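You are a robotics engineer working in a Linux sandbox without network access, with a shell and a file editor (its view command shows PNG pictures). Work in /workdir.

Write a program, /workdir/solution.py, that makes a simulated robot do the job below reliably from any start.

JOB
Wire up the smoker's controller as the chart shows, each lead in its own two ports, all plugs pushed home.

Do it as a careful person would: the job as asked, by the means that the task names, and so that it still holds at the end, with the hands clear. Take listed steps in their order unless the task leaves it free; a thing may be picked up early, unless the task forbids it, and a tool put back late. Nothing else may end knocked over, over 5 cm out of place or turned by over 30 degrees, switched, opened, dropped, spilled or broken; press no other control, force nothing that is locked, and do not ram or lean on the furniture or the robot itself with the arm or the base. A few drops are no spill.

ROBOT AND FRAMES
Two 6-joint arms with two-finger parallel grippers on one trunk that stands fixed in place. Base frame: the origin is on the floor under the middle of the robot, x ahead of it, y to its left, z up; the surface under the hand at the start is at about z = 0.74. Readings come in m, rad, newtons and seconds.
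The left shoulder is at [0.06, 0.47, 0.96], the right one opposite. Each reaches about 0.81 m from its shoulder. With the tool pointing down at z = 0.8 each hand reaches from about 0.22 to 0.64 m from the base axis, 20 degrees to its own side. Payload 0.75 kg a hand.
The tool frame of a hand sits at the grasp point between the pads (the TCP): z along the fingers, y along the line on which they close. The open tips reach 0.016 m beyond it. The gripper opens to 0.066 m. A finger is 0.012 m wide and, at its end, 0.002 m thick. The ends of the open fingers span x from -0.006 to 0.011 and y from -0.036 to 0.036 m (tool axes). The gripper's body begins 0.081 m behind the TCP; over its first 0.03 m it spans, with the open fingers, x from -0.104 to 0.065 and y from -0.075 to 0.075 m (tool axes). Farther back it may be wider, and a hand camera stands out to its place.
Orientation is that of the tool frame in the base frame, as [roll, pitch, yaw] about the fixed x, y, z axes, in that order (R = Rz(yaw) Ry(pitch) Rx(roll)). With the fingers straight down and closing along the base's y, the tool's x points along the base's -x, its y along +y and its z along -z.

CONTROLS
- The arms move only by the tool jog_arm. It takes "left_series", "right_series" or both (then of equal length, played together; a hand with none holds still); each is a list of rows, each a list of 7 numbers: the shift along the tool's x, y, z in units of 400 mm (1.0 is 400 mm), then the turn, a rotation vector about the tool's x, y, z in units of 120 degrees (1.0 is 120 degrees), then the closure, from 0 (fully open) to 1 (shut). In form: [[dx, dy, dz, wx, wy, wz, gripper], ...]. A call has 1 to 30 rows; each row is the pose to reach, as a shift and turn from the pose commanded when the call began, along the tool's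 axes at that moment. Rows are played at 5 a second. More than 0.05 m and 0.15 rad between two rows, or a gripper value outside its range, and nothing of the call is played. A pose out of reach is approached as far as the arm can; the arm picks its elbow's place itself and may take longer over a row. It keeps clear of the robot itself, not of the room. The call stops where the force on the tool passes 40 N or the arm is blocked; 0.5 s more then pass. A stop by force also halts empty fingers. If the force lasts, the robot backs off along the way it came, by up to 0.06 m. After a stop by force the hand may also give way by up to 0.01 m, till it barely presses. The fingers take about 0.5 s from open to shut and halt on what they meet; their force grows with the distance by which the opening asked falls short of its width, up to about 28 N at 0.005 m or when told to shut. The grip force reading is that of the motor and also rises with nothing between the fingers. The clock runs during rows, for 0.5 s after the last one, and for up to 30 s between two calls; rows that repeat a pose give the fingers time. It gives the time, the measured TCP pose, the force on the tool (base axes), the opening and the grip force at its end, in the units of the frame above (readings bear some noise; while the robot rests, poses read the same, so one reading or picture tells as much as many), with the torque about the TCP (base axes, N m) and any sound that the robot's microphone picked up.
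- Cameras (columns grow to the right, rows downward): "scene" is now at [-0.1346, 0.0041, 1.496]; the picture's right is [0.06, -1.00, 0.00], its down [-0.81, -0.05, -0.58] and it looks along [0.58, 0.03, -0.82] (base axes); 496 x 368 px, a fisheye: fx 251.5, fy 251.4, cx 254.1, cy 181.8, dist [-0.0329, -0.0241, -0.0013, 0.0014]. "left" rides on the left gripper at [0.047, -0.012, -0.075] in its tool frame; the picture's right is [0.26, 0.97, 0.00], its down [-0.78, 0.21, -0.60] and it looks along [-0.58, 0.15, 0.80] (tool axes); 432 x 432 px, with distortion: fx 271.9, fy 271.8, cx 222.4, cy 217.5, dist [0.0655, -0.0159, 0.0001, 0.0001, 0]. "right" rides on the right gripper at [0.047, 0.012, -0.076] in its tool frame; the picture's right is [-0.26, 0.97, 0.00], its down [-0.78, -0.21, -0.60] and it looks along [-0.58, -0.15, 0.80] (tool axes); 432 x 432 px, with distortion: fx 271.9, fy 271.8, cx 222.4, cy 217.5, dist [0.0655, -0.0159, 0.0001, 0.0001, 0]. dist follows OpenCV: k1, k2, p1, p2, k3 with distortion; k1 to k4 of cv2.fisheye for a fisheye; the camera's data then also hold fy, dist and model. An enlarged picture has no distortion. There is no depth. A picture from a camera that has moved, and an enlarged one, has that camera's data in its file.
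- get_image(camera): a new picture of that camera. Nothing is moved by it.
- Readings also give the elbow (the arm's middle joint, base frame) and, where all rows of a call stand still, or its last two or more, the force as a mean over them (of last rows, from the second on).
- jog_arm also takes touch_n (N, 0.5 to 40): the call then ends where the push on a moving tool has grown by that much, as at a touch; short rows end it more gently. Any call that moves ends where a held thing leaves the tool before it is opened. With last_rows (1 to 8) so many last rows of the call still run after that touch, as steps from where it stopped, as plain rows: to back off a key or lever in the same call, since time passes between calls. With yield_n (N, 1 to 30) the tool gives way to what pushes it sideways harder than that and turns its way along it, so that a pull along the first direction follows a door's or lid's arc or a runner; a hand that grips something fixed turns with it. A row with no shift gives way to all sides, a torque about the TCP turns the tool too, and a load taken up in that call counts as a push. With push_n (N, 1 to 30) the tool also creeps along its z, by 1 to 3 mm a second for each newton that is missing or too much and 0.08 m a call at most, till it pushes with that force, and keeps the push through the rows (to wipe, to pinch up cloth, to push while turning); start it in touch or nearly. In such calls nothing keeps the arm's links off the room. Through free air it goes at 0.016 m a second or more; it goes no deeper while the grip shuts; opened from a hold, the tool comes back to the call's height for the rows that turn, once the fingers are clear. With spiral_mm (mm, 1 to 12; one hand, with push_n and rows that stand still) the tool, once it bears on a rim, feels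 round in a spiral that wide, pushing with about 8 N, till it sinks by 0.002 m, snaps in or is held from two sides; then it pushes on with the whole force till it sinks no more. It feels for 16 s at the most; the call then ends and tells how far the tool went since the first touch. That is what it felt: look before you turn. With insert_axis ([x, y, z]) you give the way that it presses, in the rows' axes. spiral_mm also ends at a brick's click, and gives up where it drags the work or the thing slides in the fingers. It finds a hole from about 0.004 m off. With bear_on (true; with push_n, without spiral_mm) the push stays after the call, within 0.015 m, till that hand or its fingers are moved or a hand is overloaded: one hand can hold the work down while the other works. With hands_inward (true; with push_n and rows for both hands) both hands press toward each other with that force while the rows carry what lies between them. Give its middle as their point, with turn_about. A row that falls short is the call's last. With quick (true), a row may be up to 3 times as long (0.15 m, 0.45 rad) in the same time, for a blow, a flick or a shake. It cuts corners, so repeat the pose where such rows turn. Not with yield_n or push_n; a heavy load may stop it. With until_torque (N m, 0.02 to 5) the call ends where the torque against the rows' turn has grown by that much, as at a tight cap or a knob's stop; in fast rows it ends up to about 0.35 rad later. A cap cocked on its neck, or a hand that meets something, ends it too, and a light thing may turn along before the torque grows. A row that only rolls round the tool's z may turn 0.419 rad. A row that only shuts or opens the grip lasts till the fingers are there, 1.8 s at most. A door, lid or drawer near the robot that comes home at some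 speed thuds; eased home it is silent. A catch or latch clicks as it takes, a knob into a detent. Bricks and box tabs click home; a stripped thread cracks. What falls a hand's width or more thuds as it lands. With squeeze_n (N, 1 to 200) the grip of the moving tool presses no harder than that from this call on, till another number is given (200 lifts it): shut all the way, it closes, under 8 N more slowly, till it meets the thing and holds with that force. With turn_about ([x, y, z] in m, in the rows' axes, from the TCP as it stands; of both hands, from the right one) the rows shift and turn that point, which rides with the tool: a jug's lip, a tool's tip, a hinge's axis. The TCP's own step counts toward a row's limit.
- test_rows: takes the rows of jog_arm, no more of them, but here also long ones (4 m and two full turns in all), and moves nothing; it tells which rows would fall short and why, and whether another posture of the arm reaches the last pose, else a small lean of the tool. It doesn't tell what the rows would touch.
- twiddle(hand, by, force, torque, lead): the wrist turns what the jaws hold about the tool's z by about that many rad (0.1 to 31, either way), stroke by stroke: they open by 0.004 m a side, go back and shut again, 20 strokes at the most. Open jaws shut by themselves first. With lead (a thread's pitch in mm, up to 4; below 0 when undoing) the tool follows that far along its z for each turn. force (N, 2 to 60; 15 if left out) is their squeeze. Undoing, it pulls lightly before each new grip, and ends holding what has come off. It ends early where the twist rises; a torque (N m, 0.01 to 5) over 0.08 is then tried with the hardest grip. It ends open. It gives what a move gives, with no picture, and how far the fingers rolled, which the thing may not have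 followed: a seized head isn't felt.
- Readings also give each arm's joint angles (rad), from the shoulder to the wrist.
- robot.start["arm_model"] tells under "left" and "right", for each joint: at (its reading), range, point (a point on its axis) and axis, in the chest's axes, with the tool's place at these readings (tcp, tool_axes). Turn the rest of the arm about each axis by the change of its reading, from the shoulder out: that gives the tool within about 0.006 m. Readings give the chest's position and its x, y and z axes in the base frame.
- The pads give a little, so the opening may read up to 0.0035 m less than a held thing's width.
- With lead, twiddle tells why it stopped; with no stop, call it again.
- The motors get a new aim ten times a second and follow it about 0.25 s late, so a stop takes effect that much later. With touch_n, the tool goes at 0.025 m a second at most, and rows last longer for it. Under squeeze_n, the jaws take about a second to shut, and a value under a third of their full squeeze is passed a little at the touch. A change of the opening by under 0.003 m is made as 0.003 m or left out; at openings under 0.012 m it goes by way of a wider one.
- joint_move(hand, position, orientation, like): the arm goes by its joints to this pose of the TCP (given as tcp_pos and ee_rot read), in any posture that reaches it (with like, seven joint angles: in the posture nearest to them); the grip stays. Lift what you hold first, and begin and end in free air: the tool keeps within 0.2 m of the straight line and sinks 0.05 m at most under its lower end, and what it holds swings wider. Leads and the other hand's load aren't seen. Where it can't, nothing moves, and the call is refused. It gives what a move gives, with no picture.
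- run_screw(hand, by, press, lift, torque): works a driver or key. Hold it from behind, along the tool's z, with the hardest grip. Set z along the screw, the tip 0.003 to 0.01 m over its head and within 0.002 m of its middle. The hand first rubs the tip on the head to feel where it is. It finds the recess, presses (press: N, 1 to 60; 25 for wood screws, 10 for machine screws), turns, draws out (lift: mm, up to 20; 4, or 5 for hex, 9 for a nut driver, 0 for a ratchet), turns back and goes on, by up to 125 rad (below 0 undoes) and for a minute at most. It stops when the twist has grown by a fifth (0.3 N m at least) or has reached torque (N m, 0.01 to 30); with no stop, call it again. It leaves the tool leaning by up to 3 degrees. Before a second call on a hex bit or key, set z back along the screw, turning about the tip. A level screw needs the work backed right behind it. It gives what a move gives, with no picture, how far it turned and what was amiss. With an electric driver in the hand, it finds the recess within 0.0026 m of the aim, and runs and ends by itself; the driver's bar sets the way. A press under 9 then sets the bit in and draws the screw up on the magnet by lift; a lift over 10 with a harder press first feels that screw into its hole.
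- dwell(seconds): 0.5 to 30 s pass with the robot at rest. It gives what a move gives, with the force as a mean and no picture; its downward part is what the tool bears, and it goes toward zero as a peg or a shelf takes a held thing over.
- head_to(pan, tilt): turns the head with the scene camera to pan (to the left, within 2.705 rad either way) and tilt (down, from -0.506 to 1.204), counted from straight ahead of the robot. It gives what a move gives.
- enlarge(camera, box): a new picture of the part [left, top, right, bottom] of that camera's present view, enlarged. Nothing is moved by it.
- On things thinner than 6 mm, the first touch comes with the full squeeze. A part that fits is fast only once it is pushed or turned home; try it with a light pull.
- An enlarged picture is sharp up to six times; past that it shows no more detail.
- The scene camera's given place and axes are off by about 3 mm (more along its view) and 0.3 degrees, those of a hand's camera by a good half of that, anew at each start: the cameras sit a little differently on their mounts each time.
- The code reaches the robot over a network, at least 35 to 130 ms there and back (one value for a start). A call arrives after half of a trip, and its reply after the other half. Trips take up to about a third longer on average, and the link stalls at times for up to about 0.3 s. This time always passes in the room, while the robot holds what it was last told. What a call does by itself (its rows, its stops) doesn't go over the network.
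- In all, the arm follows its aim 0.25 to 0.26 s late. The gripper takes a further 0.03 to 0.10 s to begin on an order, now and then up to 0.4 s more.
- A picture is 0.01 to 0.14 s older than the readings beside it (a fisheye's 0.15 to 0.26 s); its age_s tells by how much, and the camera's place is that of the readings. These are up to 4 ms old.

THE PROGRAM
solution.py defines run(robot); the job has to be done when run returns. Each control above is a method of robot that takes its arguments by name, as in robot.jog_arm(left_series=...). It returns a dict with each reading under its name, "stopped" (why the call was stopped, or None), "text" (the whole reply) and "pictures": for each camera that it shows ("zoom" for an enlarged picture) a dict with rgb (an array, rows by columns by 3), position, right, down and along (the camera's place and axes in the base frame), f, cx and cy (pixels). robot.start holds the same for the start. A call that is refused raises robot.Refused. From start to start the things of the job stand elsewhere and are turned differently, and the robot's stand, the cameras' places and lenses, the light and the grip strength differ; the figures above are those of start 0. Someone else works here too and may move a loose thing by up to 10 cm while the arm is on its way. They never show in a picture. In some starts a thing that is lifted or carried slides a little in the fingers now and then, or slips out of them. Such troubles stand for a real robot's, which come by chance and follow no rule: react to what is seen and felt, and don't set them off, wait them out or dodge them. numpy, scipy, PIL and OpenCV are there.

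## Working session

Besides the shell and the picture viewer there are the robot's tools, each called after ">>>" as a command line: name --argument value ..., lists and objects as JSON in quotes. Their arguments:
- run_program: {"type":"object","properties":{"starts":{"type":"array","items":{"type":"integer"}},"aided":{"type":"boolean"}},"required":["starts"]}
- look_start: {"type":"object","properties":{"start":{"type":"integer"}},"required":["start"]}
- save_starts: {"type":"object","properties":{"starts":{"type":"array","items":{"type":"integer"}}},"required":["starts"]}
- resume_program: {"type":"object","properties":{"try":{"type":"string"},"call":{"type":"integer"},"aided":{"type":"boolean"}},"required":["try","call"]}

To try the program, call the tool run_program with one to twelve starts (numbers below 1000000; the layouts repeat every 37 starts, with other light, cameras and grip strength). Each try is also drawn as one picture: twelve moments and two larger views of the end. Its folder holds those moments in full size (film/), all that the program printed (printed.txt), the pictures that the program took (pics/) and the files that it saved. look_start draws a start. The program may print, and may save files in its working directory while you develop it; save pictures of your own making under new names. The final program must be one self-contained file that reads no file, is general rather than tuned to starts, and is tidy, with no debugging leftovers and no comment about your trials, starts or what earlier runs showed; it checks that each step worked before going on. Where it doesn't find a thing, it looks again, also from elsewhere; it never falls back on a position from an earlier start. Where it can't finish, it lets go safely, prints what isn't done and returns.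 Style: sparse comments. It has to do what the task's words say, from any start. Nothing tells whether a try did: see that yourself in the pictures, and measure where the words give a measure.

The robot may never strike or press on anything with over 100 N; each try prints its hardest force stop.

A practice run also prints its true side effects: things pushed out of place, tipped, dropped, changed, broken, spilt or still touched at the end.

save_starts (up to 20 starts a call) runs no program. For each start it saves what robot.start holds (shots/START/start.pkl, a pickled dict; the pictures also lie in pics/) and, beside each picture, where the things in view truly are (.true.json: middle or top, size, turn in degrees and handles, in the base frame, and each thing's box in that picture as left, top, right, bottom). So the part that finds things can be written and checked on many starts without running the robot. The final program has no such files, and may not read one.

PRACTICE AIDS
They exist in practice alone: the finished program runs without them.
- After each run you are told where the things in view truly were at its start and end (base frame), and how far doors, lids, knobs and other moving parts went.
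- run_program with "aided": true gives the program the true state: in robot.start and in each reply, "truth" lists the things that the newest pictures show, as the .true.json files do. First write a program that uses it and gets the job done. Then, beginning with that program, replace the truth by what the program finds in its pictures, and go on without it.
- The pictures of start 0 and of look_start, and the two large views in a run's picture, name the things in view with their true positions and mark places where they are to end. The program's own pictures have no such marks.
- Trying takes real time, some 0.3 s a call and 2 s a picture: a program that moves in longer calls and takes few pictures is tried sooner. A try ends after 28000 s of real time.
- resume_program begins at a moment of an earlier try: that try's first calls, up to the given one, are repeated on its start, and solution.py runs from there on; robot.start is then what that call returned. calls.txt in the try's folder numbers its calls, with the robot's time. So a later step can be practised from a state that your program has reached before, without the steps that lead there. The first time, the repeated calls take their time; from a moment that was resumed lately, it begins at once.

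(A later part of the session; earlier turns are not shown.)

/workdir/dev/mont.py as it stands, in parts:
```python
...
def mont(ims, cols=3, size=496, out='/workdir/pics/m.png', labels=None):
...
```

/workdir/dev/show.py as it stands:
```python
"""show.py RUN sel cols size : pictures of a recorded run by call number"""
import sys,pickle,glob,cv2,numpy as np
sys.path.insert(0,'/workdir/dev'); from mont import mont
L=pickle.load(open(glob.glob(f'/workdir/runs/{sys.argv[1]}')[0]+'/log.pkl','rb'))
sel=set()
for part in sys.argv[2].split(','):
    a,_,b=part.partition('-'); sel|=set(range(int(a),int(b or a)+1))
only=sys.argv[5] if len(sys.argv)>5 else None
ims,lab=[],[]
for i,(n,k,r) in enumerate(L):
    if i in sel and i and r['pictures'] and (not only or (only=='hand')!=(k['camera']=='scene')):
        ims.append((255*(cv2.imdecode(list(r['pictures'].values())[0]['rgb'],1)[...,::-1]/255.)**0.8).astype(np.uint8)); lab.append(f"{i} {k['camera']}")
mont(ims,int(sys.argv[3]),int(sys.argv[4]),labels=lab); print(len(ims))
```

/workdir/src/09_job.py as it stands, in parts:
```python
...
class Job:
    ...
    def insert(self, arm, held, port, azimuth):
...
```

```bash
cd /workdir; grep -v '^$' runs/019_start7/printed.txt | grep -v "in hand\|sight\|locate\| port 0" | cut -c1-170
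```

```text
left 7 [-1.2 -0.4 0.2 2. -1.1 1.2] [-3.9 0.9 -1.1 -1.6 -0.9 1.6 2.  0.1 0.3]
right 7 [ 0.36 -0.08 -0.13 -1.81 -1.12 0.93] [-1.7 4.8 -1.5 1.1 0.2 1.7 1.7 -0.6 -0.5]
[ 0.4574 -0.0873] {'orange': [1, 6], 'red': [0, 7], 'yellow': [3, 8], 'purple': [2, 9], 'blue': [5, 10], 'green': [4, 11]} [0.01 0.01 0.01 0.014 0.014 0.01 ] [0.   0.   0
MARK 60 t 81
survey red0:0.371/0.375/90/0.94,0.384/0.042/-90/0.93 ora0:0.362/-0.154/102/0.95,0.427/-0.487/-84/0.93 yel0:0.332/0.299/84/0.95,0.292/-0.033/-96/0.94 gre0:0.245/-0.530/-84
options red:0.7 ora:2.3 yel:1.3 gre:2.4 blu:0.5 pur:1.2
MOVE 63 right blue [ 0.2994 -0.363 ] port 5 [ 40.  0. -20. 40.]
 down [40. 0.] 0.034 [1.3609 1.6703 1.1314] [ 6.2  7.8 -10.2]
 lay 45 30 0 43 12
 dab [0. 0.] [ 0.8 -0.6 -2.4]
  press [ 0.6 -0.7 -4. ]
 push 8 [ 0.2303 -0.0047 0.5574] [7.2 0.2 9.9] snap
 standing True [ 0.1309 0.2392 -0.0692] [-0.0045 0.0112 -0.9999]
MARK 96 t 135
survey red0:0.371/0.375/90/0.94,0.384/0.042/-90/0.93 ora2:0.363/-0.154/102/0.95,0.421/-0.488/-84/0.85 yel0:0.332/0.299/84/0.95,0.292/-0.033/-96/0.94 gre0:0.245/-0.530/-84
options red:0.7 ora:7.2 yel:0.5 gre:2.4 blu:-6.6 pur:1.0
MOVE 99 right blue [ 0.3384 -0.467 ] port 10 [ 40. -15.  0.  0.]
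 down [ 40. -15.] 0.0372 [ 2. -0.1 0.5] [ 8.8 -1.5 -6.5]
 bring 0.13 0.5 31
 dab [0. 0.] [-0.0687 0.1806 -1.0957]
  press [-0.2 -0. -3.3]
 push 8 [-0.3 -0.3 4.9] [ 0.4 -3.9 11.6] 
 push 12 [-0.3396 -0.3409 -0.2241] [ 7.1 6. 13.9] snap
 standing True [-0.4902 0.0059 0.0493] [-0.0413 0.044 -0.9982]
MARK 132 t 178
survey red0:0.371/0.375/90/0.94,0.384/0.041/-90/0.93 ora0:0.365/-0.165/102/0.93,0.421/-0.498/-84/0.92 yel0:0.332/0.299/84/0.95,0.292/-0.033/-96/0.94 gre0:0.245/-0.530/-84
options red:0.7 ora:2.3 yel:0.5 gre:2.4 pur:1.0
MOVE 135 left yellow [0.3324 0.299 ] port 8 [ 40.  0. -30. 30.]
 down [40. 0.] 0.034 [ 1.4635 0.2399 -0.1167] [-6.4 6.7 5.7]
 lay None 30 0 25 11
 dab [0. 0.] [-0.2009 -0.9566 -1.9209]
  press [ 0. -0.1 -4.7]
 push 8 [-0.2 0.1 4.8] [ 1.2 1.7 11.9] 
 push 12 [-0.5582 0.3054 0.0656] [-0.3 1.1 20.1] snap
 standing True [-1.3893 0.1904 0.3127] [-0.018  0.0029 -0.9998]
MARK 165 t 225
survey red0:0.371/0.375/90/0.94,0.384/0.042/-90/0.93 ora2:0.421/-0.499/-84/0.92,0.364/-0.165/108/0.89 yel0:0.380/-0.194/6/0.76 gre0:0.245/-0.530/-84/0.95 pur0:0.265/0.052
options red:0.7 ora:7.0 yel:-3.9 gre:2.4 pur:1.3
MOVE 168 right yellow [ 0.3804 -0.194 ] port 3 [40. 0. 0. 0.]
Trying again: the right arm does not reach there.
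MARK 165 t 225
survey red0:0.371/0.375/90/0.94,0.384/0.042/-90/0.93 ora2:0.421/-0.499/-84/0.92,0.364/-0.165/108/0.89 yel0:0.379/-0.194/6/0.75 gre0:0.245/-0.530/-84/0.95 pur0:0.265/0.052
options red:0.7 ora:7.0 yel:-1.9 gre:2.4 pur:1.3
MOVE 171 right yellow [ 0.3794 -0.194 ] port 3 [ 32. -15.  0.  0.]
 down [32. 15.] 0.0372 [0.001 0.3456 1.3906] [-5.4 -5.4 4.5]
 bring 0.13 0.5 45
 dab [0. 0.] [ 1.4581 0.1245 -1.1338]
  press [ 0.1 -0.6 -4.7]
 push 8 [-0.1 -0.1 4. ] [-0.4 0.9 18.7] 
 push 12 [-0.57  -0.1347 -0.1049] [-2.4 -1.3 25.9] snap
 standing True [ 0.4694 0.1797 -0.2121] [ 0.0094 -0.0044 -0.9999]
MARK 203 t 280
survey red0:0.371/0.375/90/0.94,0.384/0.042/-90/0.93 ora0:0.365/-0.164/102/0.94,0.421/-0.497/-84/0.93 gre0:0.245/-0.530/-84/0.95 pur0:0.265/0.052/-90/0.95,0.262/0.386/90/
options red:0.7 ora:1.9 gre:2.4 pur:1.3
 down [40. 0.] 0.034 [ 0.5981 0.2402 -0.7722] [ 2.1 -2.2 6.4]
 lay 45 30 0 38 10
 dab [0. 0.] [ 0.1642 -0.6823 -1.2311]
  press [-0.5 -0.8 -3.9]
 push 8 [0.2549 0.1353 0.425 ] [ 3.2 -0.3 12.6] snap
 standing True [-0.3393 -0.1361 0.4289] [-0.0195 -0.0032 -0.9998]
MARK 236 t 327
survey red0:0.332/0.354/156/0.95 ora0:0.365/-0.164/102/0.94,0.421/-0.497/-84/0.93 gre0:0.245/-0.530/-84/0.95 pur0:0.238/0.383/102/0.95,0.265/0.052/-90/0.95
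options red:-6.7 ora:1.2 gre:2.4 pur:1.3
MOVE 239 left red [0.3324 0.354 ] port 7 [ 32.  0. -10.  0.]
 down [32. 0.] 0.034 [ 1.2452 -0.809  1.2059] [10.5 -3.8 14.4]
 bring 0.13 0.5 27
 dab [0. 0.] [ 0.3939 -0.5956 -1.7343]
  press [ 0.3 -0.1 -4.3]
 push 8 [ 0.2 -0.1 4. ] [ 0.6 -3.3 15.9] 
 push 12 [-0.0229 0.1898 0.0188] [ 0.6 2.3 20.2] snap
 standing True [-0.1865 0.1652 0.0001] [ 0.0097 -0.0385 -0.9992]
MARK 271 t 372
survey ora0:0.365/-0.164/102/0.94,0.421/-0.497/-84/0.93 gre0:0.245/-0.530/-84/0.95 pur0:0.238/0.383/102/0.95,0.265/0.052/-90/0.95
options ora:1.2 gre:2.4 pur:1.3
MOVE 274 right orange [ 0.3654 -0.164 ] port 6 [ 32.  0. 10. -50.]
 down [32. 0.] 0.034 [1.5118 1.6636 0.2017] [ 9.7 5.4 -8.8]
 lay None 30 0 22 12
 dab [0. 0.] [1.1513 0.8293 0.3243]
  press [ 0.9 0.5 -2.7]
 dab [-0.5 0. ] [ 0.6322 0.7356 -0.1363]
  press [ 0.2392 0.1674 -1.766 ]
 dab [-1. -0.5] [-0.6496 0.5788 0.8632]
  press [-0.6146 0.0874 0.0329]
 dab [ 0. -1.5] [0.8972 0.5792 0.7067]
  press [ 0.6279 0.2155 -1.14 ]
 dab [-0.5 -1.5] [ 0.7744 0.4044 -0.592 ]
  press [ 0.8 0.1 -2.1]
 dab [-0.5 -1.5] [0.1661 0.0823 0.4032]
  press [ 0.0381 -0.3244 0.0663]
 dab [-1. -1.5] [ 0.4076 -1.0328 -0.3597]
  press [ 0.5043 -0.0863 -1.2769]
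 dab [-1. -1.5] [-0.8987 -0.5416 -0.408 ]
  press [-0.4203 -0.7012 -0.8236]
 dab [-1.5 1.5] [-0.4519 0.0969 -0.7348]
  press [-0.6526 -0.0314 -1.9532]
 dab [-1. 2.] [ 0.4217 0.3356 -0.5383]
  press [-0.0332 0.016 -1.7616]
 dab [-1. 2.] [ 0.8639 0.6853 -0.1111]
  press [ 0.4 0.4 -2.8]
 dab [-1. 2.] [0.5713 0.6768 0.5803]
  press [ 0.2 0.1 -2.2]
 dab [-1. 2.] [-0.  3.  0.2]
  press [ 0.5 0.3 -2.2]
 dab [-1. 2.] [ 0.4 2.1 -0.2]
  press [ 0.9 0.4 -3.4]
 push 8 [-0.  0.1 5.1] [ 1.6 4.6 15.3] 
 push 12 [ 0.1945 -0.1189 1.2504] [ 2.9 5.9 19.4] snap
 standing True [-0.2171 0.0493 1.2129] [-0.0226 -0.0036 -0.9997]
MARK 386 t 500
survey ora2:0.351/0.211/138/0.94 gre0:0.245/-0.530/-84/0.95 pur0:0.238/0.383/102/0.95,0.265/0.052/-90/0.95
options ora:-5.5 gre:2.4 pur:1.3
MOVE 389 left orange [0.3514 0.211 ] port 1 [ 32. -30.  0.  0.]
 down [32. 0.] 0.034 [-0.2 0.5 -2.4] [ 2.8 -1.9 -7.5]
 bring 0.13 0.5 33
 dab [0. 0.] [ 1.725 -0.8302 -0.5721]
  press [ 1. -0.6 -3.2]
 push 8 [0.3 0.1 4.2] [-1.8 -0.7 16.4] 
 push 12 [-0.0258 0.1243 0.442 ] [ 0.3 2.8 20.5] snap
 standing True [-0.9112 -0.1699 0.4215] [-0.0124 -0.007 -0.9999]
MARK 420 t 541
survey gre0:0.245/-0.530/-84/0.95 pur0:0.238/0.383/102/0.95,0.265/0.052/-90/0.95
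options gre:2.4 pur:1.3
MOVE 423 left purple [0.2654 0.052 ] port 2 [ 40. -15. -20. 40.]
 down [ 40. -15.] 0.0372 [-0.1355 0.5323 0.2972] [-6.1 8.7 8.9]
 lay None 30 0 22 15
 dab [0. 0.] [ 1.6178 -1.6121 -0.9252]
  press [ 0.9 -0.6 -3.5]
 push 8 [ 0.3 -0.1 3.6] [ 0.6 -0.4 16.7] 
 push 12 [-0.0612 0.3291 -0.3738] [ 2.6 0.9 16.3] snap
 standing True [ 0.2491 -0.2174 -0.357 ] [ 0.024 -0.0023 -0.9997]
MARK 454 t 588
survey gre0:0.245/-0.530/-84/0.95 pur0:0.396/-0.025/168/0.94
options gre:2.4
MOVE 457 right green [ 0.2454 -0.53 ] port 4 [ 40. -30. -40. 20.]
 down [ 40. -30.] 0.0421 [ 0.8441 0.104 -0.1267] [-4.2 1. 18.3]
Trying again: the right arm stopped in row 1 (right hand): the force on the tool passed its limit at 40 N (the readings are from after the stop); the commanded pose is no
MARK 469 t 607
survey gre0:0.244/-0.535/-96/0.93 pur0:0.396/-0.025/168/0.94
options gre:4.7
MOVE 472 right green [ 0.2444 -0.535 ] port 4 [ 32. -45. -40. 20.]
 down [ 32. -45.] 0.0502 [-0.2488 -1.1347 0.0587] [-6.6 1.8 12.6]
 lay None 45 0 34 11
 dab [0. 0.] [ 1.049 -0.2689 -1.2888]
  press [ 0.3 -1.6 -4. ]
 push 8 [0.4 0.1 6.3] [ 4.2 4.3 14.8] 
 push 12 [-0.1 0.1 3.9] [-0.9 -2.9 24.9] 
 push 16 [-0.4 0.3 2.2] [-3.1 -3.2 30.3] 
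 push 20 [-0.9505 0.6879 -0.5755] [-0.9 -1.3 32.2] snap
 standing True [-0.2 0.8 3.4] [ 0.0354 -0.0314 -0.9989]
MARK 505 t 652
survey gre2:0.355/-0.373/144/0.90 pur0:0.396/-0.025/168/0.94
options gre:-5.6
MOVE 508 right green [ 0.3554 -0.373 ] port 11 [ 24. -15.  0.  0.]
 down [24. 0.] 0.034 [ 1.8708 -1.0602 1.0846] [ 0.3 1.8 -8. ]
 bring 0.13 0.5 31
 dab [0. 0.] [0.3494 0.2195 0.2328]
  press [0.5179 0.2724 0.243 ]
 dab [-0.5 -0.5] [ 1.5275 0.3147 -0.518 ]
  press [ 1.5247 0.2142 -0.5175]
 dab [-0.5 -0.5] [-0.356 -0.0167 0.2569]
  press [-0.3451 -0.1155 0.2516]
 dab [-0.5 -1. ] [ 0.6061 0.1236 -0.5783]
  press [ 0.8667 -0.0374 -0.7632]
 dab [-1.5 0. ] [ 1.0776 0.6145 -0.6726]
  press [ 1.8839 -0.1548 -1.299 ]
 dab [-1.5 0. ] [ 0.4965 0.1328 -0.7772]
  press [ 0.9127 -0.372 -1.1917]
 dab [-1.5 0.5] [ 1.121  0.6572 -1.05 ]
  press [ 1.2529 -0.0643 -1.464 ]
 dab [-1.5 0.5] [-0.1847 1.7365 0.0093]
  press [ 0.5283 0.4858 -0.7034]
 dab [-1.5 0. ] [-0.6629 -0.446  0.2611]
  press [-0.142 -0.453  0.0997]
 dab [-1.5 1. ] [-0.1 2.4 0.5]
  press [-0.  2.2 0.4]
 dab [-2. 0.] [-0.0304 1.6008 0.4364]
  press [ 0.4438 0.6428 -0.3973]
 dab [-2. 0.] [ 0.3942 0.8926 -0.4923]
  press [ 0.4329 0.4841 -0.7089]
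 dab [-2. 0.] [-1.3595 0.6627 0.295 ]
  press [-1.3303 0.5618 0.2887]
 dab [-1. -2.] [ 0.8098 -0.0912 -0.7176]
  press [ 1.0981 -0.0349 -1.5276]
 dab [-1. -2.] [ 0.2762 -0.9691 -0.5586]
  press [ 0.4413 -0.9624 -0.7652]
Trying again: the green plug does not enter its port.
MARK 625 t 782
survey gre1:0.341/-0.372/90/0.94 pur0:0.396/-0.025/168/0.94
options gre:-7.0
MOVE 628 right green [ 0.3414 -0.372 ] port 11 [40. 0. 0. 0.]
 down [40. 0.] 0.034 [-0.34  0.9467 -0.4102] [-7.7 -0.2 7. ]
 bring 0.13 0.5 31
 dab [0. 0.] [ 1.  0.3 -2.4]
  press [ 1.3 -0.3 -3.6]
 push 8 [-1.1 -0.1 5.4] [-0.3 -2.2 11.4] 
 push 12 [-0.8 -0.1 3. ] [-2.1 -0.5 19.4] 
 push 16 [-0.9516 0.0026 -1.2988] [-1.5 0.2 25.9] snap
 standing True [-3.4 0.5 -0.6] [-0.0534 0.0028 -0.9986]
MARK 659 t 823
survey pur0:0.396/-0.025/168/0.94
options
GAVE UP no loose plug can be taken
```

View /workdir/runs/019_start7/film.png

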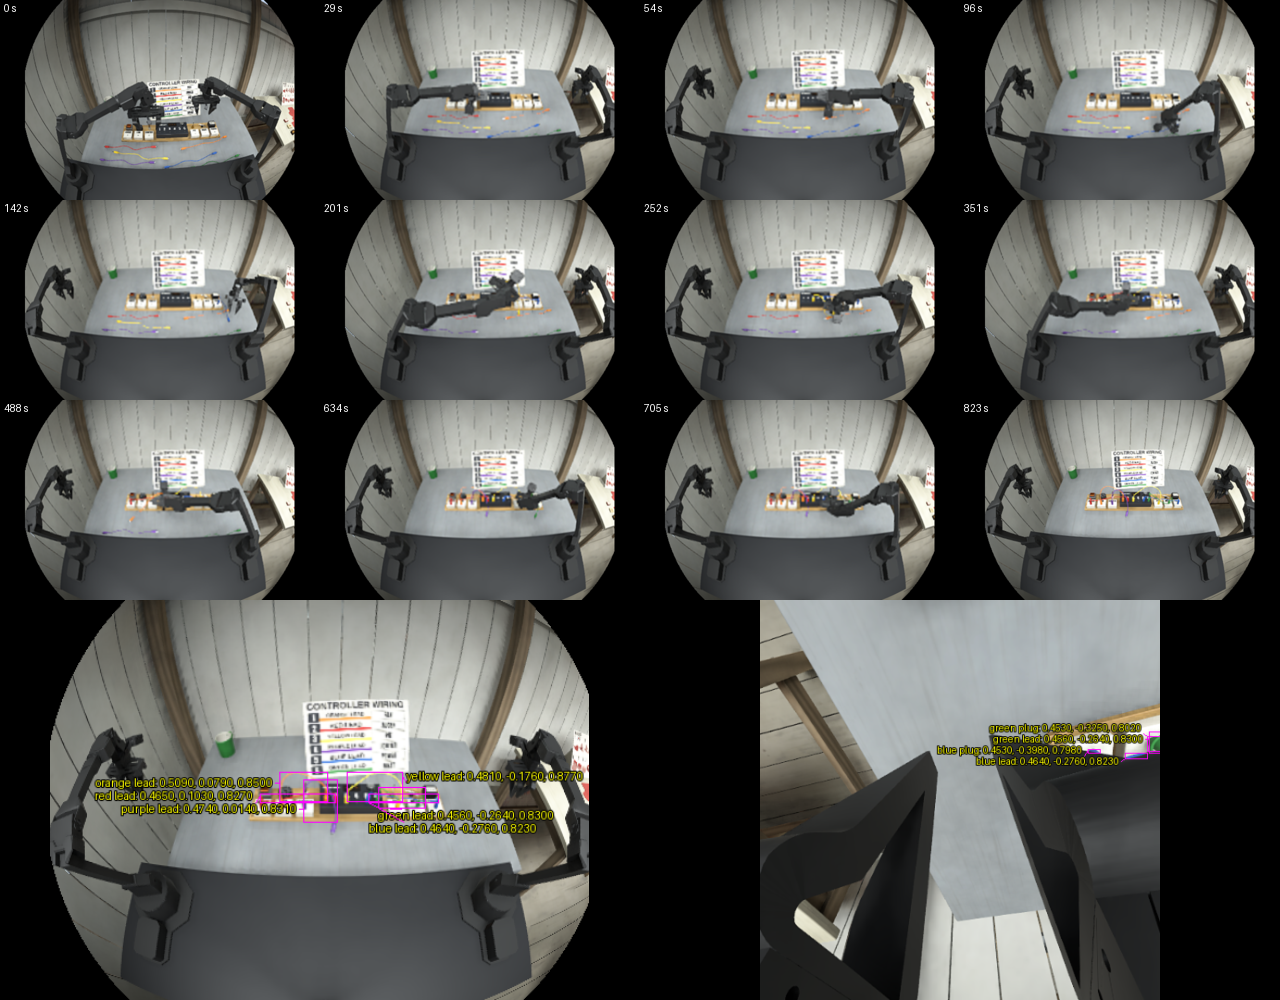

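```bash
cd /workdir; for s in 0 2 5; do echo "== $s"; grep -v '^$' runs/019_start$s/printed.txt | grep  "MOVE\|Trying\|standing\|GAVE\| lay\|bring" | cut -c1-150; done; python3 - <<'E'
import pickle,cv2,numpy as np,sys
sys.path.insert(0,'dev'); from mont import mont
ims=[];lab=[]
for s in (0,2,5,7):
    L=pickle.load(open(f'runs/019_start{s}/log.pkl','rb'))
    idx=[i for i,e in enumerate(L) if e[0]=='enlarge' and e[1]['camera']=='scene'][-3:]
    for i in idx[1:2]:
        ims.append(cv2.imdecode(L[i][2]['pictures']['zoom']['rgb'],1)[...,::-1]); lab.append(f'{s} {i}')
mont(ims,2,600,labels=lab)
E
```

```text
== 0
MOVE 63 left purple [0.2999 0.026 ] port 2 [ 40.  0. 20. -40.]
 lay None 30 0 28 10
 standing True [ 0.2461 0.4009 -0.3713] [ 0.0023 0.0002 -1.  ]
MOVE 97 left purple [0.4179 0.245 ] port 9 [ 24. 15. -30.  0.]
Trying again: the purple plug has moved.
MOVE 107 left purple [0.4179 0.245 ] port 9 [ 32. 30. -30.  0.]
Trying again: the purple plug has moved.
MOVE 117 right orange [ 0.4389 -0.399 ] port 6 [ 40.  0. 30. -30.]
 lay None 30 0 27 11
Trying again: the orange plug does not enter its port.
MOVE 236 left purple [0.4179 0.245 ] port 9 [ 40. 45. -30.  0.]
Trying again: the purple plug has moved.
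MOVE 246 right orange [ 0.4169 -0.457 ] port 6 [ 40.  0. 30. -30.]
 lay None 30 0 34 11
Trying again: the orange plug does not enter its port.
GAVE UP the right arm does not reach there
== 2
MOVE 63 left red [0.3616 0.066 ] port 0 [ 40.  0. 40. -20.]
 lay None 30 0 30 10
Trying again: the red plug is not seen in the fingers.
MOVE 103 left purple [0.4116 0.514 ] port 2 [ 40.  0. 40. -20.]
 lay 45 30 0 31 10
 standing True [ 0.7966 0.3705 -0.9438] [ 0.025  0.0248 -0.9994]
MOVE 161 left purple [0.3916 0.233 ] port 9 [ 24. 15. -10.  0.]
 bring 0.13 0.5 31
 standing True [-0.2827 0.1043 1.1206] [-0.0192 -0.0029 -0.9998]
MOVE 195 left red [0.4286 0.485 ] port 0 [ 40.  0. 20. -40.]
 lay None 20 0 28 10
Trying again: the left arm stopped in row 3 (left hand): the force on the tool passed its limit at 40 N (the readings are from after the stop); the co
MOVE 234 right green [ 0.2876 -0.004 ] port 4 [ 40.  0. -40. 20.]
 lay None 30 0 30 10
 standing True [-0.1815 0.6348 -1.2193] [-0.0043 0.0017 -1.  ]
MOVE 268 right green [ 0.3876 -0.264 ] port 11 [32. 0. 0. 0.]
 bring 0.13 0.5 27
 standing True [-1.3144 0.1581 -0.5782] [-0.0007 0.0083 -1.  ]
MOVE 301 left red [0.4906 0.492 ] port 0 [ 40.  0. 20. -40.]
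 lay None 30 0 32 10
Trying again: the red plug is not seen in the fingers.
MOVE 341 right blue [ 0.3606 -0.373 ] port 5 [ 40.  0. -20. 40.]
 lay 45 30 0 39 10
 standing True [ 0.4301 0.0758 -1.2483] [-0.0132 0.0203 -0.9997]
MOVE 376 left yellow [0.4626 0.421 ] port 8 [ 32.  0. -20. 40.]
 lay None 30 0 26 12
 standing True [-1.4006 0.4159 -0.4401] [-0.0179 0.0015 -0.9998]
MOVE 409 right orange [ 0.3526 -0.202 ] port 6 [ 32. -15. 30. -30.]
 lay None 30 0 25 11
 standing True [-0.3534 0.0358 -0.4031] [ 0.0032 -0.0091 -1.  ]
MOVE 442 right blue [ 0.3936 -0.37 ] port 10 [32. 0. 0. 0.]
 bring 0.13 0.5 29
 standing True [-1.5942 0.0132 -0.8134] [-0.0114 0.0463 -0.9989]
GAVE UP no loose plug can be taken
== 5
MOVE 63 left red [0.3454 0.401 ] port 0 [ 40.  0. 20. -40.]
 lay 45 30 0 37 10
 standing True [-0.0464 -0.2175 0.4409] [-0.014 -0.0085 -0.9999]
MOVE 102 left red [0.3434 0.361 ] port 7 [ 40. 15. -10.  0.]
 bring 0.13 0.5 25
 standing True [-0.8317 -0.0933 0.2089] [-0.0153 -0.0265 -0.9995]
MOVE 137 left purple [0.2914 0.329 ] port 2 [ 40.  0. 30. -30.]
 lay None 20 0 24 10
 standing True [ 0.6761 0.6931 -1.4233] [-0.0126 -0.0238 -0.9996]
MOVE 172 right blue [ 0.3394 -0.339 ] port 5 [ 40.  0. -20. 40.]
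 lay 45 30 0 42 10
 standing True [-0.3868 0.1535 0.357 ] [ 0.0105 0.007 -0.9999]
MOVE 219 right blue [ 0.3654 -0.458 ] port 10 [40. 0. 0. 0.]
 bring 0.13 0.5 29
 standing True [-0.9901 -0.2145 0.203 ] [-0.1029 0.0426 -0.9938]
MOVE 255 left purple [0.4194 0.272 ] port 9 [ 24. -45. -30.  0.]
 bring 0.13 0.5 21
 standing True [-0.5096 0.4073 0.2405] [-0.0647 0.0277 -0.9975]
MOVE 292 right green [ 0.2864 -0.48 ] port 4 [ 40.  0. -40. 20.]
 lay 45 30 0 32 10
 standing True [-0.3405 -0.0427 -0.1231] [-0.002  0.0159 -0.9999]
MOVE 327 right green [ 0.4164 -0.3  ] port 11 [ 24. -30.  0.  0.]
Trying again: the green plug has moved.
MOVE 337 right green [ 0.4164 -0.3  ] port 11 [ 24. -15.  0.  0.]
Trying again: the green plug has moved.
MOVE 347 left yellow [0.3964 0.297 ] port 8 [ 40.  0. -20. 40.]
 lay None 30 0 24 12
 standing True [-1.52  0.3467 0.6551] [-0.0223 0.0018 -0.9997]
MOVE 381 right green [ 0.4164 -0.3  ] port 11 [ 24. -15.  0.  0.]
Trying again: the green plug has moved.
MOVE 391 right orange [ 0.4324 -0.138 ] port 6 [ 40. -15. 20. -40.]
 lay None 30 20 22 12
 standing True [ 0.1585 -0.0421 0.2258] [-0.0318 -0.0186 -0.9993]
MOVE 438 right green [ 0.4114 -0.306 ] port 11 [ 32. -30.  0.  0.]
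Trying again: the green plug has moved.
MOVE 448 right green [ 0.4114 -0.306 ] port 11 [ 32. -30.  0.  0.]
Trying again: the green plug has moved.
MOVE 458 right green [ 0.4114 -0.306 ] port 11 [ 24. -45.  0.  0.]
Trying again: the green plug has moved.
MOVE 468 right green [ 0.4114 -0.306 ] port 11 [ 32. -30.  0.  0.]
Trying again: the green plug has moved.
MOVE 478 right green [ 0.4114 -0.306 ] port 11 [ 24. -45.  0.  0.]
Trying again: the green plug has moved.
MOVE 488 right green [ 0.4114 -0.306 ] port 11 [ 32. -30.  0.  0.]
Trying again: the green plug has moved.
MOVE 498 right green [ 0.4114 -0.306 ] port 11 [ 24. -45.  0.  0.]
 bring 0.13 0.5 19
 standing True [-4.7 0.  0.4] [-0.0073 0.0022 -1.  ]
GAVE UP no loose plug can be taken
```

View /workdir/pics/m.png

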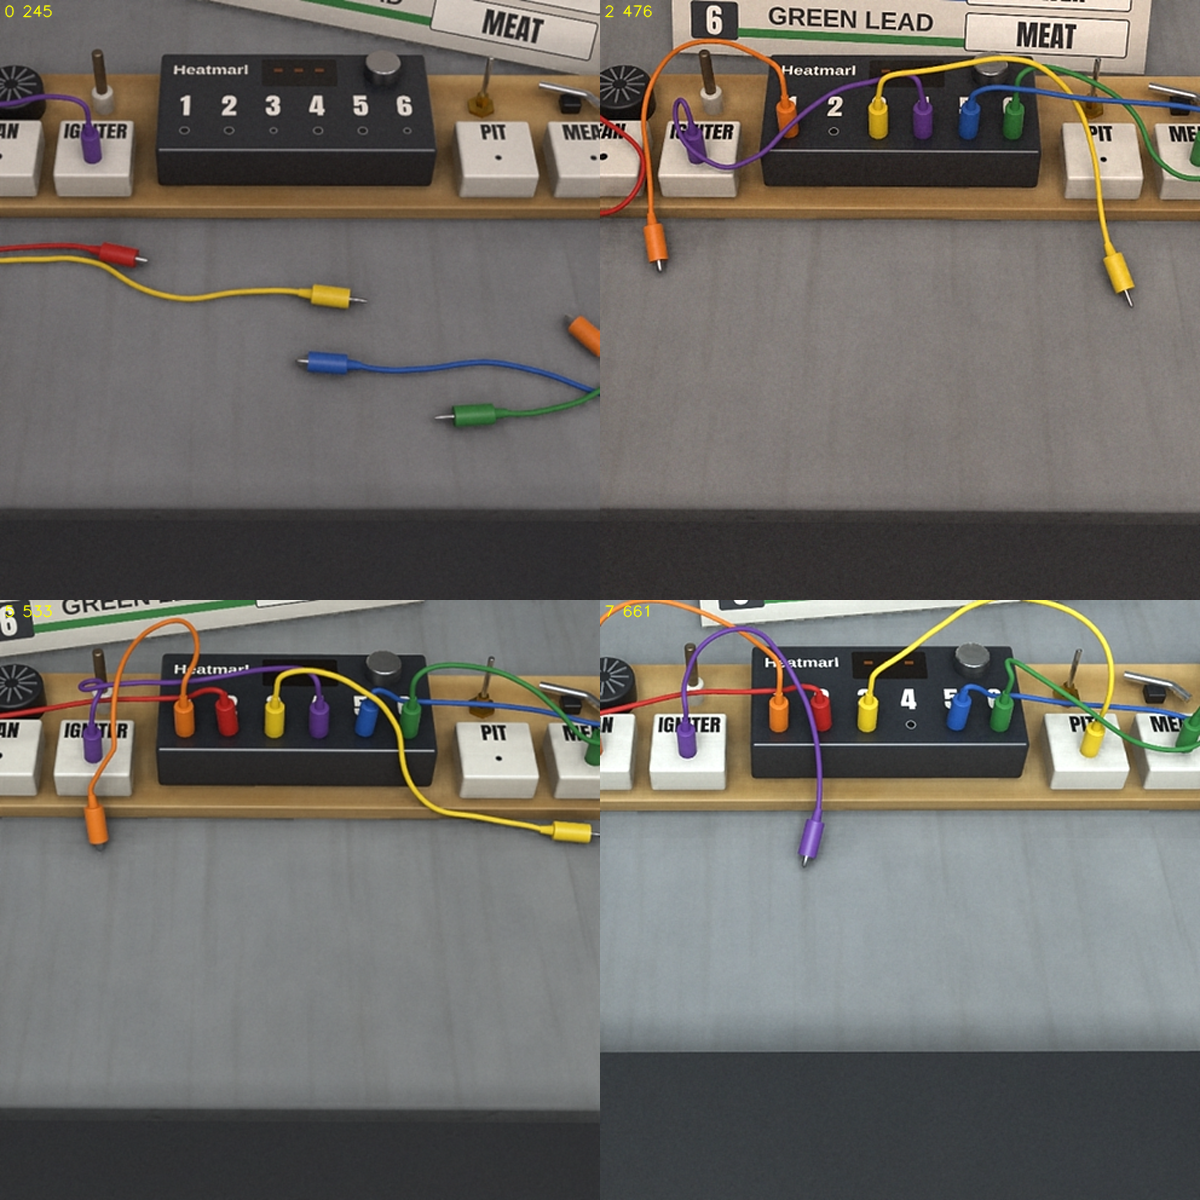

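```bash
cd /workdir; grep -v '^$' runs/019_start7/printed.txt | sed -n '/MOVE 472/,/MARK 505/p' | cut -c1-150;  grep -v '^$' runs/019_start0/printed.txt | sed -n '/MOVE 117/,/MARK/p' | head -32| cut -c1-150; python3 dev/show.py 019_start7 484-504 3 400 hand; cp pics/m.png pics/m1.png; python3 dev/show.py 019_start0 128-160 3 400 hand
```

```text
MOVE 472 right green [ 0.2444 -0.535 ] port 4 [ 32. -45. -40. 20.]
 sight 2 0.8983 0.875 [ 0.2419 -0.5313 0.7479] [-0.1667 -0.986 -0.0009]
 sight 2 0.8935 0.8812 [ 0.2416 -0.5311 0.7469] [-0.167 -0.986  0.0008]
 sight 2 0.8974 0.8875 [ 0.2418 -0.5312 0.7467] [-0.1661 -0.9861 -0.0039]
 down [ 32. -45.] 0.0502 [-0.2488 -1.1347 0.0587] [-6.6 1.8 12.6]
 in hand 7 0.7188 [10.8 0.2 14.7] [ 1. 30.6] 0.0137
 lay None 45 0 34 11
 in hand 1 0.7188 [10.7 -0. 15.3] [-0.1 31.1] 0.0137
 no port 0.
 port 0.9371 [-0.3801 -0.188 -0.1899]
 in hand 1 0.725 [10.6 -0.1 15.5] [-0.4 32.1] 0.0137
 dab [0. 0.] [ 1.049 -0.2689 -1.2888]
  press [ 0.3 -1.6 -4. ]
 in hand 1 0.7063 [10.6 -0.1 15.2] [-0.1 31. ] 0.0137
 push 8 [0.4 0.1 6.3] [ 4.2 4.3 14.8] 
 push 12 [-0.1 0.1 3.9] [-0.9 -2.9 24.9] 
 push 16 [-0.4 0.3 2.2] [-3.1 -3.2 30.3] 
 push 20 [-0.9505 0.6879 -0.5755] [-0.9 -1.3 32.2] snap
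 in hand 7 0.8 [ 7.7 0.8 13.7] [-0.3 34.6] 0.0236
 standing True [-0.2 0.8 3.4] [ 0.0354 -0.0314 -0.9989]
MARK 505 t 652
MOVE 117 right orange [ 0.4389 -0.399 ] port 6 [ 40.  0. 30. -30.]
 sight 3 0.913 0.8688 [ 0.4358 -0.3949 0.748 ] [-0.0202 -0.9998 0.0029]
 sight 2 0.9123 0.8812 [ 0.4357 -0.3948 0.7471] [-0.0198 -0.9998 -0.0016]
 sight 2 0.9115 0.8875 [ 0.436 -0.3947 0.7468] [-0.0185 -0.9998 -0.001 ]
 down [40. 0.] 0.034 [0.8283 0.5219 0.5707] [-4.8 -0.9 6.2]
 in hand 1 0.6813 [ 3.6 0.1 12. ] [ 1.4 40.9] 0.0135
 lay None 30 0 27 11
 in hand 1 0.6312 [ 4.2 0.3 11.3] [-0.2 38.1] 0.0137
 no port 0.314
 no port 0.1717
 in hand 1 0.6 [ 4.3 0.3 11.1] [-0.1 38. ] 0.0137
 dab [0. 0.] [1.1 2.3 1.1]
  press [ 0.6928 1.4637 -0.5728]
 dab [ 0. -0.5] [ 2.3 -1.  0.7]
  press [-0.0891 0.5604 0.0806]
 dab [ 0. -1.] [-0.4146 0.7353 0.3823]
  press [-0.3369 0.3205 -0.5048]
 no port 0.2802
 in hand 1 0.5938 [ 3.9 0.4 11. ] [ 0.6 41.5] 0.0137
 dab [ 0.5 -1. ] [0.5787 1.4172 0.4888]
  press [ 0.4267 0.9802 -1.151 ]
 dab [ 0.5 -1. ] [ 0.0444 -0.6585 1.7413]
  press [-0.9572 -0.0076 1.4349]
 dab [ 1. -1.] [1.1176 1.9585 1.2063]
  press [ 0.6328 1.047 -1.259 ]
 no port 0.2587
 in hand 1 0.575 [ 3.5 0.4 11. ] [ 0.2 41. ] 0.0137
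 dab [ 0.5 -1.5] [ 1.4054 -1.452  1.6599]
  press [ 1.1534 -1.5815 0.9416]
 dab [-0.5 -1.5] [0.3395 0.3919 0.8285]
  press [-0.1793 0.3052 0.2012]
 dab [-1. -1.5] [-0.7584 0.0577 1.2805]
7
8
```

View /workdir/pics/m1.png

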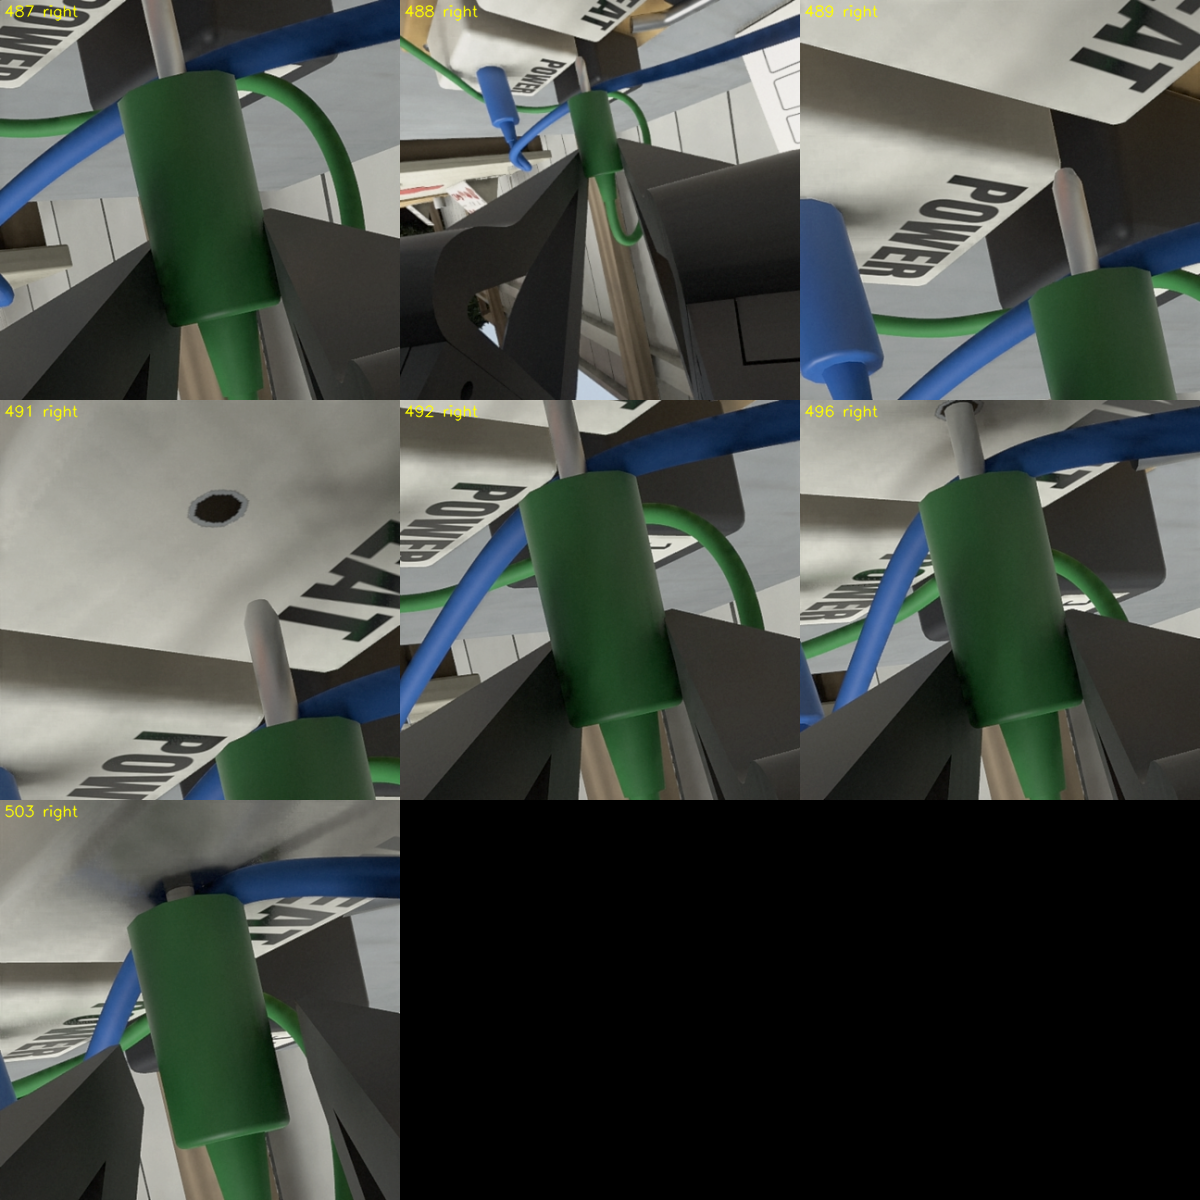

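View /workdir/pics/m.png

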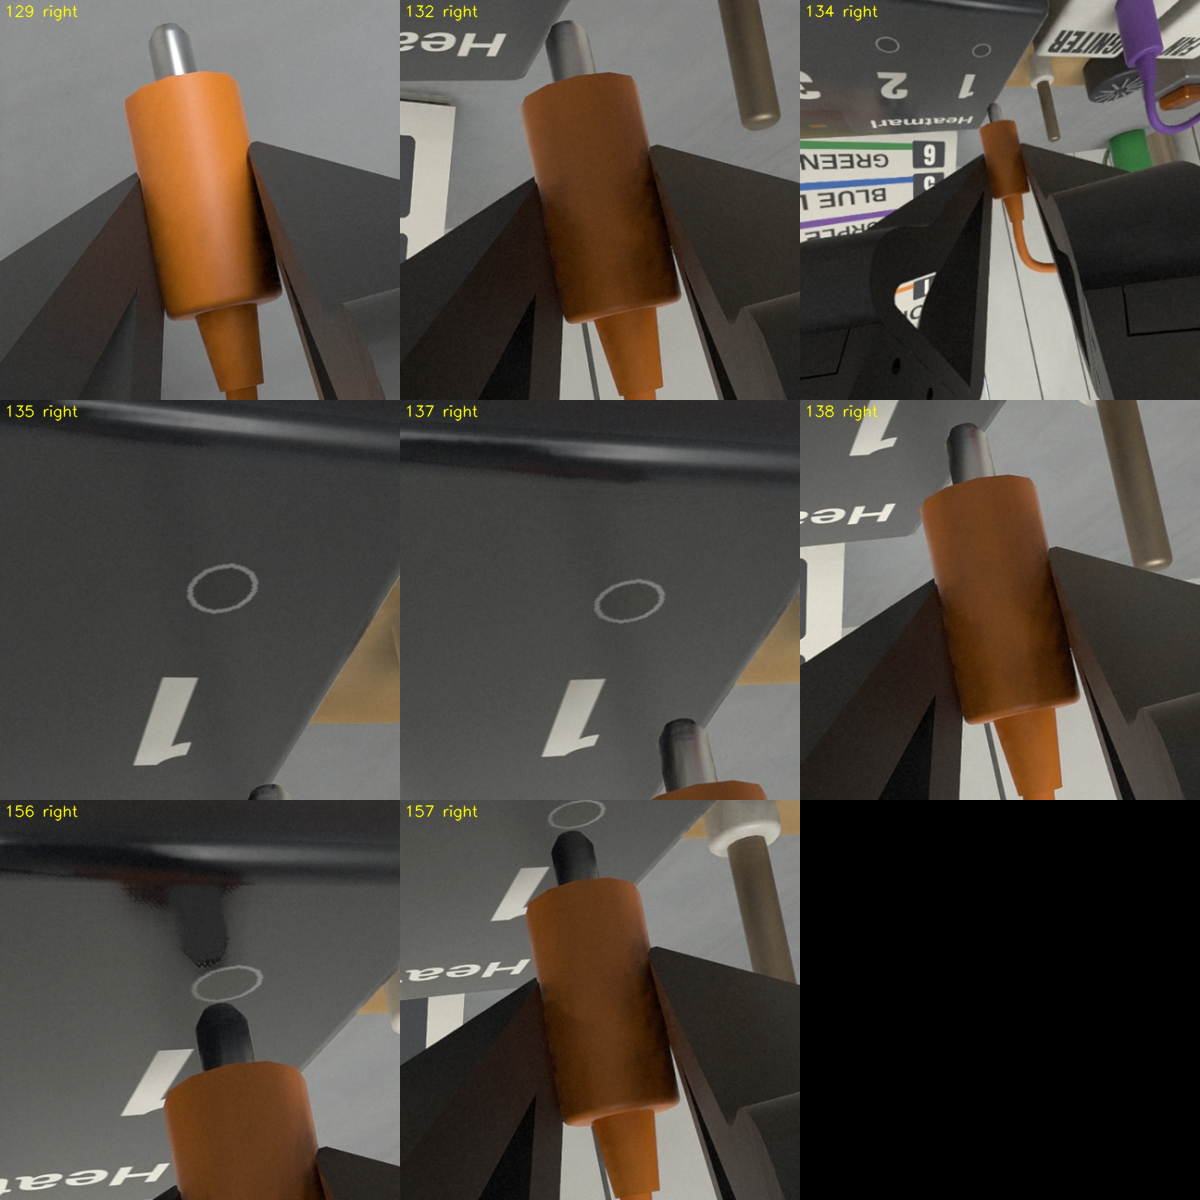

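```bash
cd /workdir; grep -v '^$' runs/019_start7/printed.txt | sed -n '/MOVE 508/,/MARK 625/p' | grep -v "dab\|press"| cut -c1-150;  grep -v '^$' runs/019_start2/printed.txt | sed -n '/MOVE 63/,/MARK/p;/MOVE 195/,/MARK/p' | cut -c1-220; python3 dev/show.py 019_start7 520-600 4 300 hand; cp pics/m.png pics/m1.png; python3 dev/show.py 019_start2 70-100,205-232 4 300 hand
```

```text
MOVE 508 right green [ 0.3554 -0.373 ] port 11 [ 24. -15.  0.  0.]
 sight 2 0.9247 0.8812 [ 0.3551 -0.3726 0.7495] [-0.7915 0.5899 -0.1597]
 sight 2 0.915 0.8313 [ 0.3545 -0.3727 0.7494] [-0.7872 0.6165 0.0157]
 sight 2 0.903 0.8875 [ 0.3548 -0.3725 0.7489] [-0.7916 0.5915 -0.1532]
 down [24. 0.] 0.034 [ 1.8708 -1.0602 1.0846] [ 0.3 1.8 -8. ]
 in hand 7 0.6312 [ 5.9 0.1 13.6] [ 0.2 23.5] 0.0137
 bring 0.13 0.5 31
 in hand 1 0.7375 [ 5.3 -0.1 14.7] [ 0.1 26.7] 0.0137
 no port 0.
 no port 0.3357
 in hand 1 0.6125 [ 5.2 -0.1 14.9] [-0.2 27.3] 0.0137
 no port 0.3509
 in hand 1 0.6188 [ 5.3 -0.1 14.7] [-0. 26.7] 0.0137
 no port 0.3086
 in hand 1 0.6937 [ 5.2 -0.1 15. ] [ 0.4 27.8] 0.0137
 no port 0.3635
 in hand 1 0.6438 [ 5.3 -0. 14.7] [ 0.5 29. ] 0.0137
 no port 0.2967
 in hand 1 0.6813 [ 5.2 -0. 14.8] [ 0.3 29.6] 0.0137
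Trying again: the green plug does not enter its port.
MARK 625 t 782
MOVE 63 left red [0.3616 0.066 ] port 0 [ 40.  0. 40. -20.]
 sight 2 0.9078 0.875 [0.3612 0.0622 0.7485] [-0.0109 -0.9999 -0.0045]
 sight 2 0.8926 0.8875 [0.3606 0.0619 0.7479] [-0.0123 -0.9999 -0.0038]
 sight 2 0.8876 0.8875 [0.3606 0.0621 0.7485] [-0.0065 -1.   -0.0047]
 down [40. 0.] 0.034 [-0.312 -0.6987 0.5785] [10.1 -6.7 -9.3]
 in hand 1 0.55 [ 2.6 -0.2 11.6] [ 0.2 38.3] 0.0133
 lay None 30 0 30 10
 in hand 1 0.7375 [ 2.6 -0.2 11.1] [ 0.3 38.6] 0.0136
 no port 0.
 no port 0.
 in hand 1 0.6875 [ 2.6 -0.2 11.1] [ 0.2 38.7] 0.0136
 dab [0. 0.] [-0.1 1.1 -2.7]
  press [ 0.2 1.1 -2.9]
 in hand 1 0.7 [ 2.7 -0.2 11. ] [ 0. 37.9] 0.0136
 push 8 [0. 0.1 7.2] [-1.4 2.3 17.5] 
 push 12 [-0.  0.1 7.1] [ 0.2 1.5 23.3] 
 push 16 [0. 0.1 7. ] [ 0.2 -0.6 28.5] 
 push 20 [0. 0.2 7. ] [-3.6 3.4 32.5] 
 push 24 [-0.3 0.  6.6] [-1.8 4.2 33.4] 
 push 29 [-6.4 -2.4 -7.4] [ 4.6 -5.1 30.5] 
 in hand 7 0.5687 [-5.6 0.5 2.4] [-3. 50.3] 0.0136
 in hand 7 0. [-5.4 0.8 2.4] [-3. 50.4] 0.0238
Trying again: the red plug is not seen in the fingers.
MARK 100 t 135
MOVE 195 left red [0.4286 0.485 ] port 0 [ 40.  0. 20. -40.]
 sight 2 0.9103 0.8625 [0.419 0.4848 0.7419] [-0.9756 0.2196 -0.0064]
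 sight 2 0.9425 0.8375 [0.419 0.4847 0.7426] [-0.9759 0.2183 -0.0014]
 sight 2 0.9403 0.8875 [0.4197 0.4846 0.7448] [-0.9735 0.2281 -0.0156]
 down [40. 0.] 0.034 [-0.5074 0.0643 1.3821] [-19.3  1.2 13.5]
 in hand 1 0.6375 [ 2.7 -0. 12.1] [ 0.9 38.5] 0.0136
 lay None 20 0 28 10
 in hand 1 0.575 [ 2.8 -0.1 11.8] [ 0.8 38.5] 0.0136
 no port 0.
 no port 0.
 in hand 1 0.6125 [ 2.8 -0.1 11.8] [ 0.8 38.8] 0.0136
 dab [0. 0.] [ 1.2 -0.5 -3. ]
  press [ 1.7 -0.7 -3.2]
 in hand 1 0.6813 [ 2.9 -0.1 11.7] [ 0.8 38.9] 0.0136
 push 8 [-0.1 -0.1 6.8] [-2.6 -0.9 18.6] 
 push 12 [-0.1 0.1 6.6] [-4.3 3.5 22.3] 
 push 16 [-0.  0.2 6.6] [-4.  1.8 27.8] 
 push 20 [-0.2 0.3 6.3] [-3.4 2.4 33.3] 
 push 24 [-0.7 0.2 5.5] [-3.3 2. 36.1] 
Trying again: the left arm stopped in row 3 (left hand): the force on the tool passed its limit at 40 N (the readings are from after the stop); the commanded pose is now the measured one.
MARK 231 t 314
12
17
```

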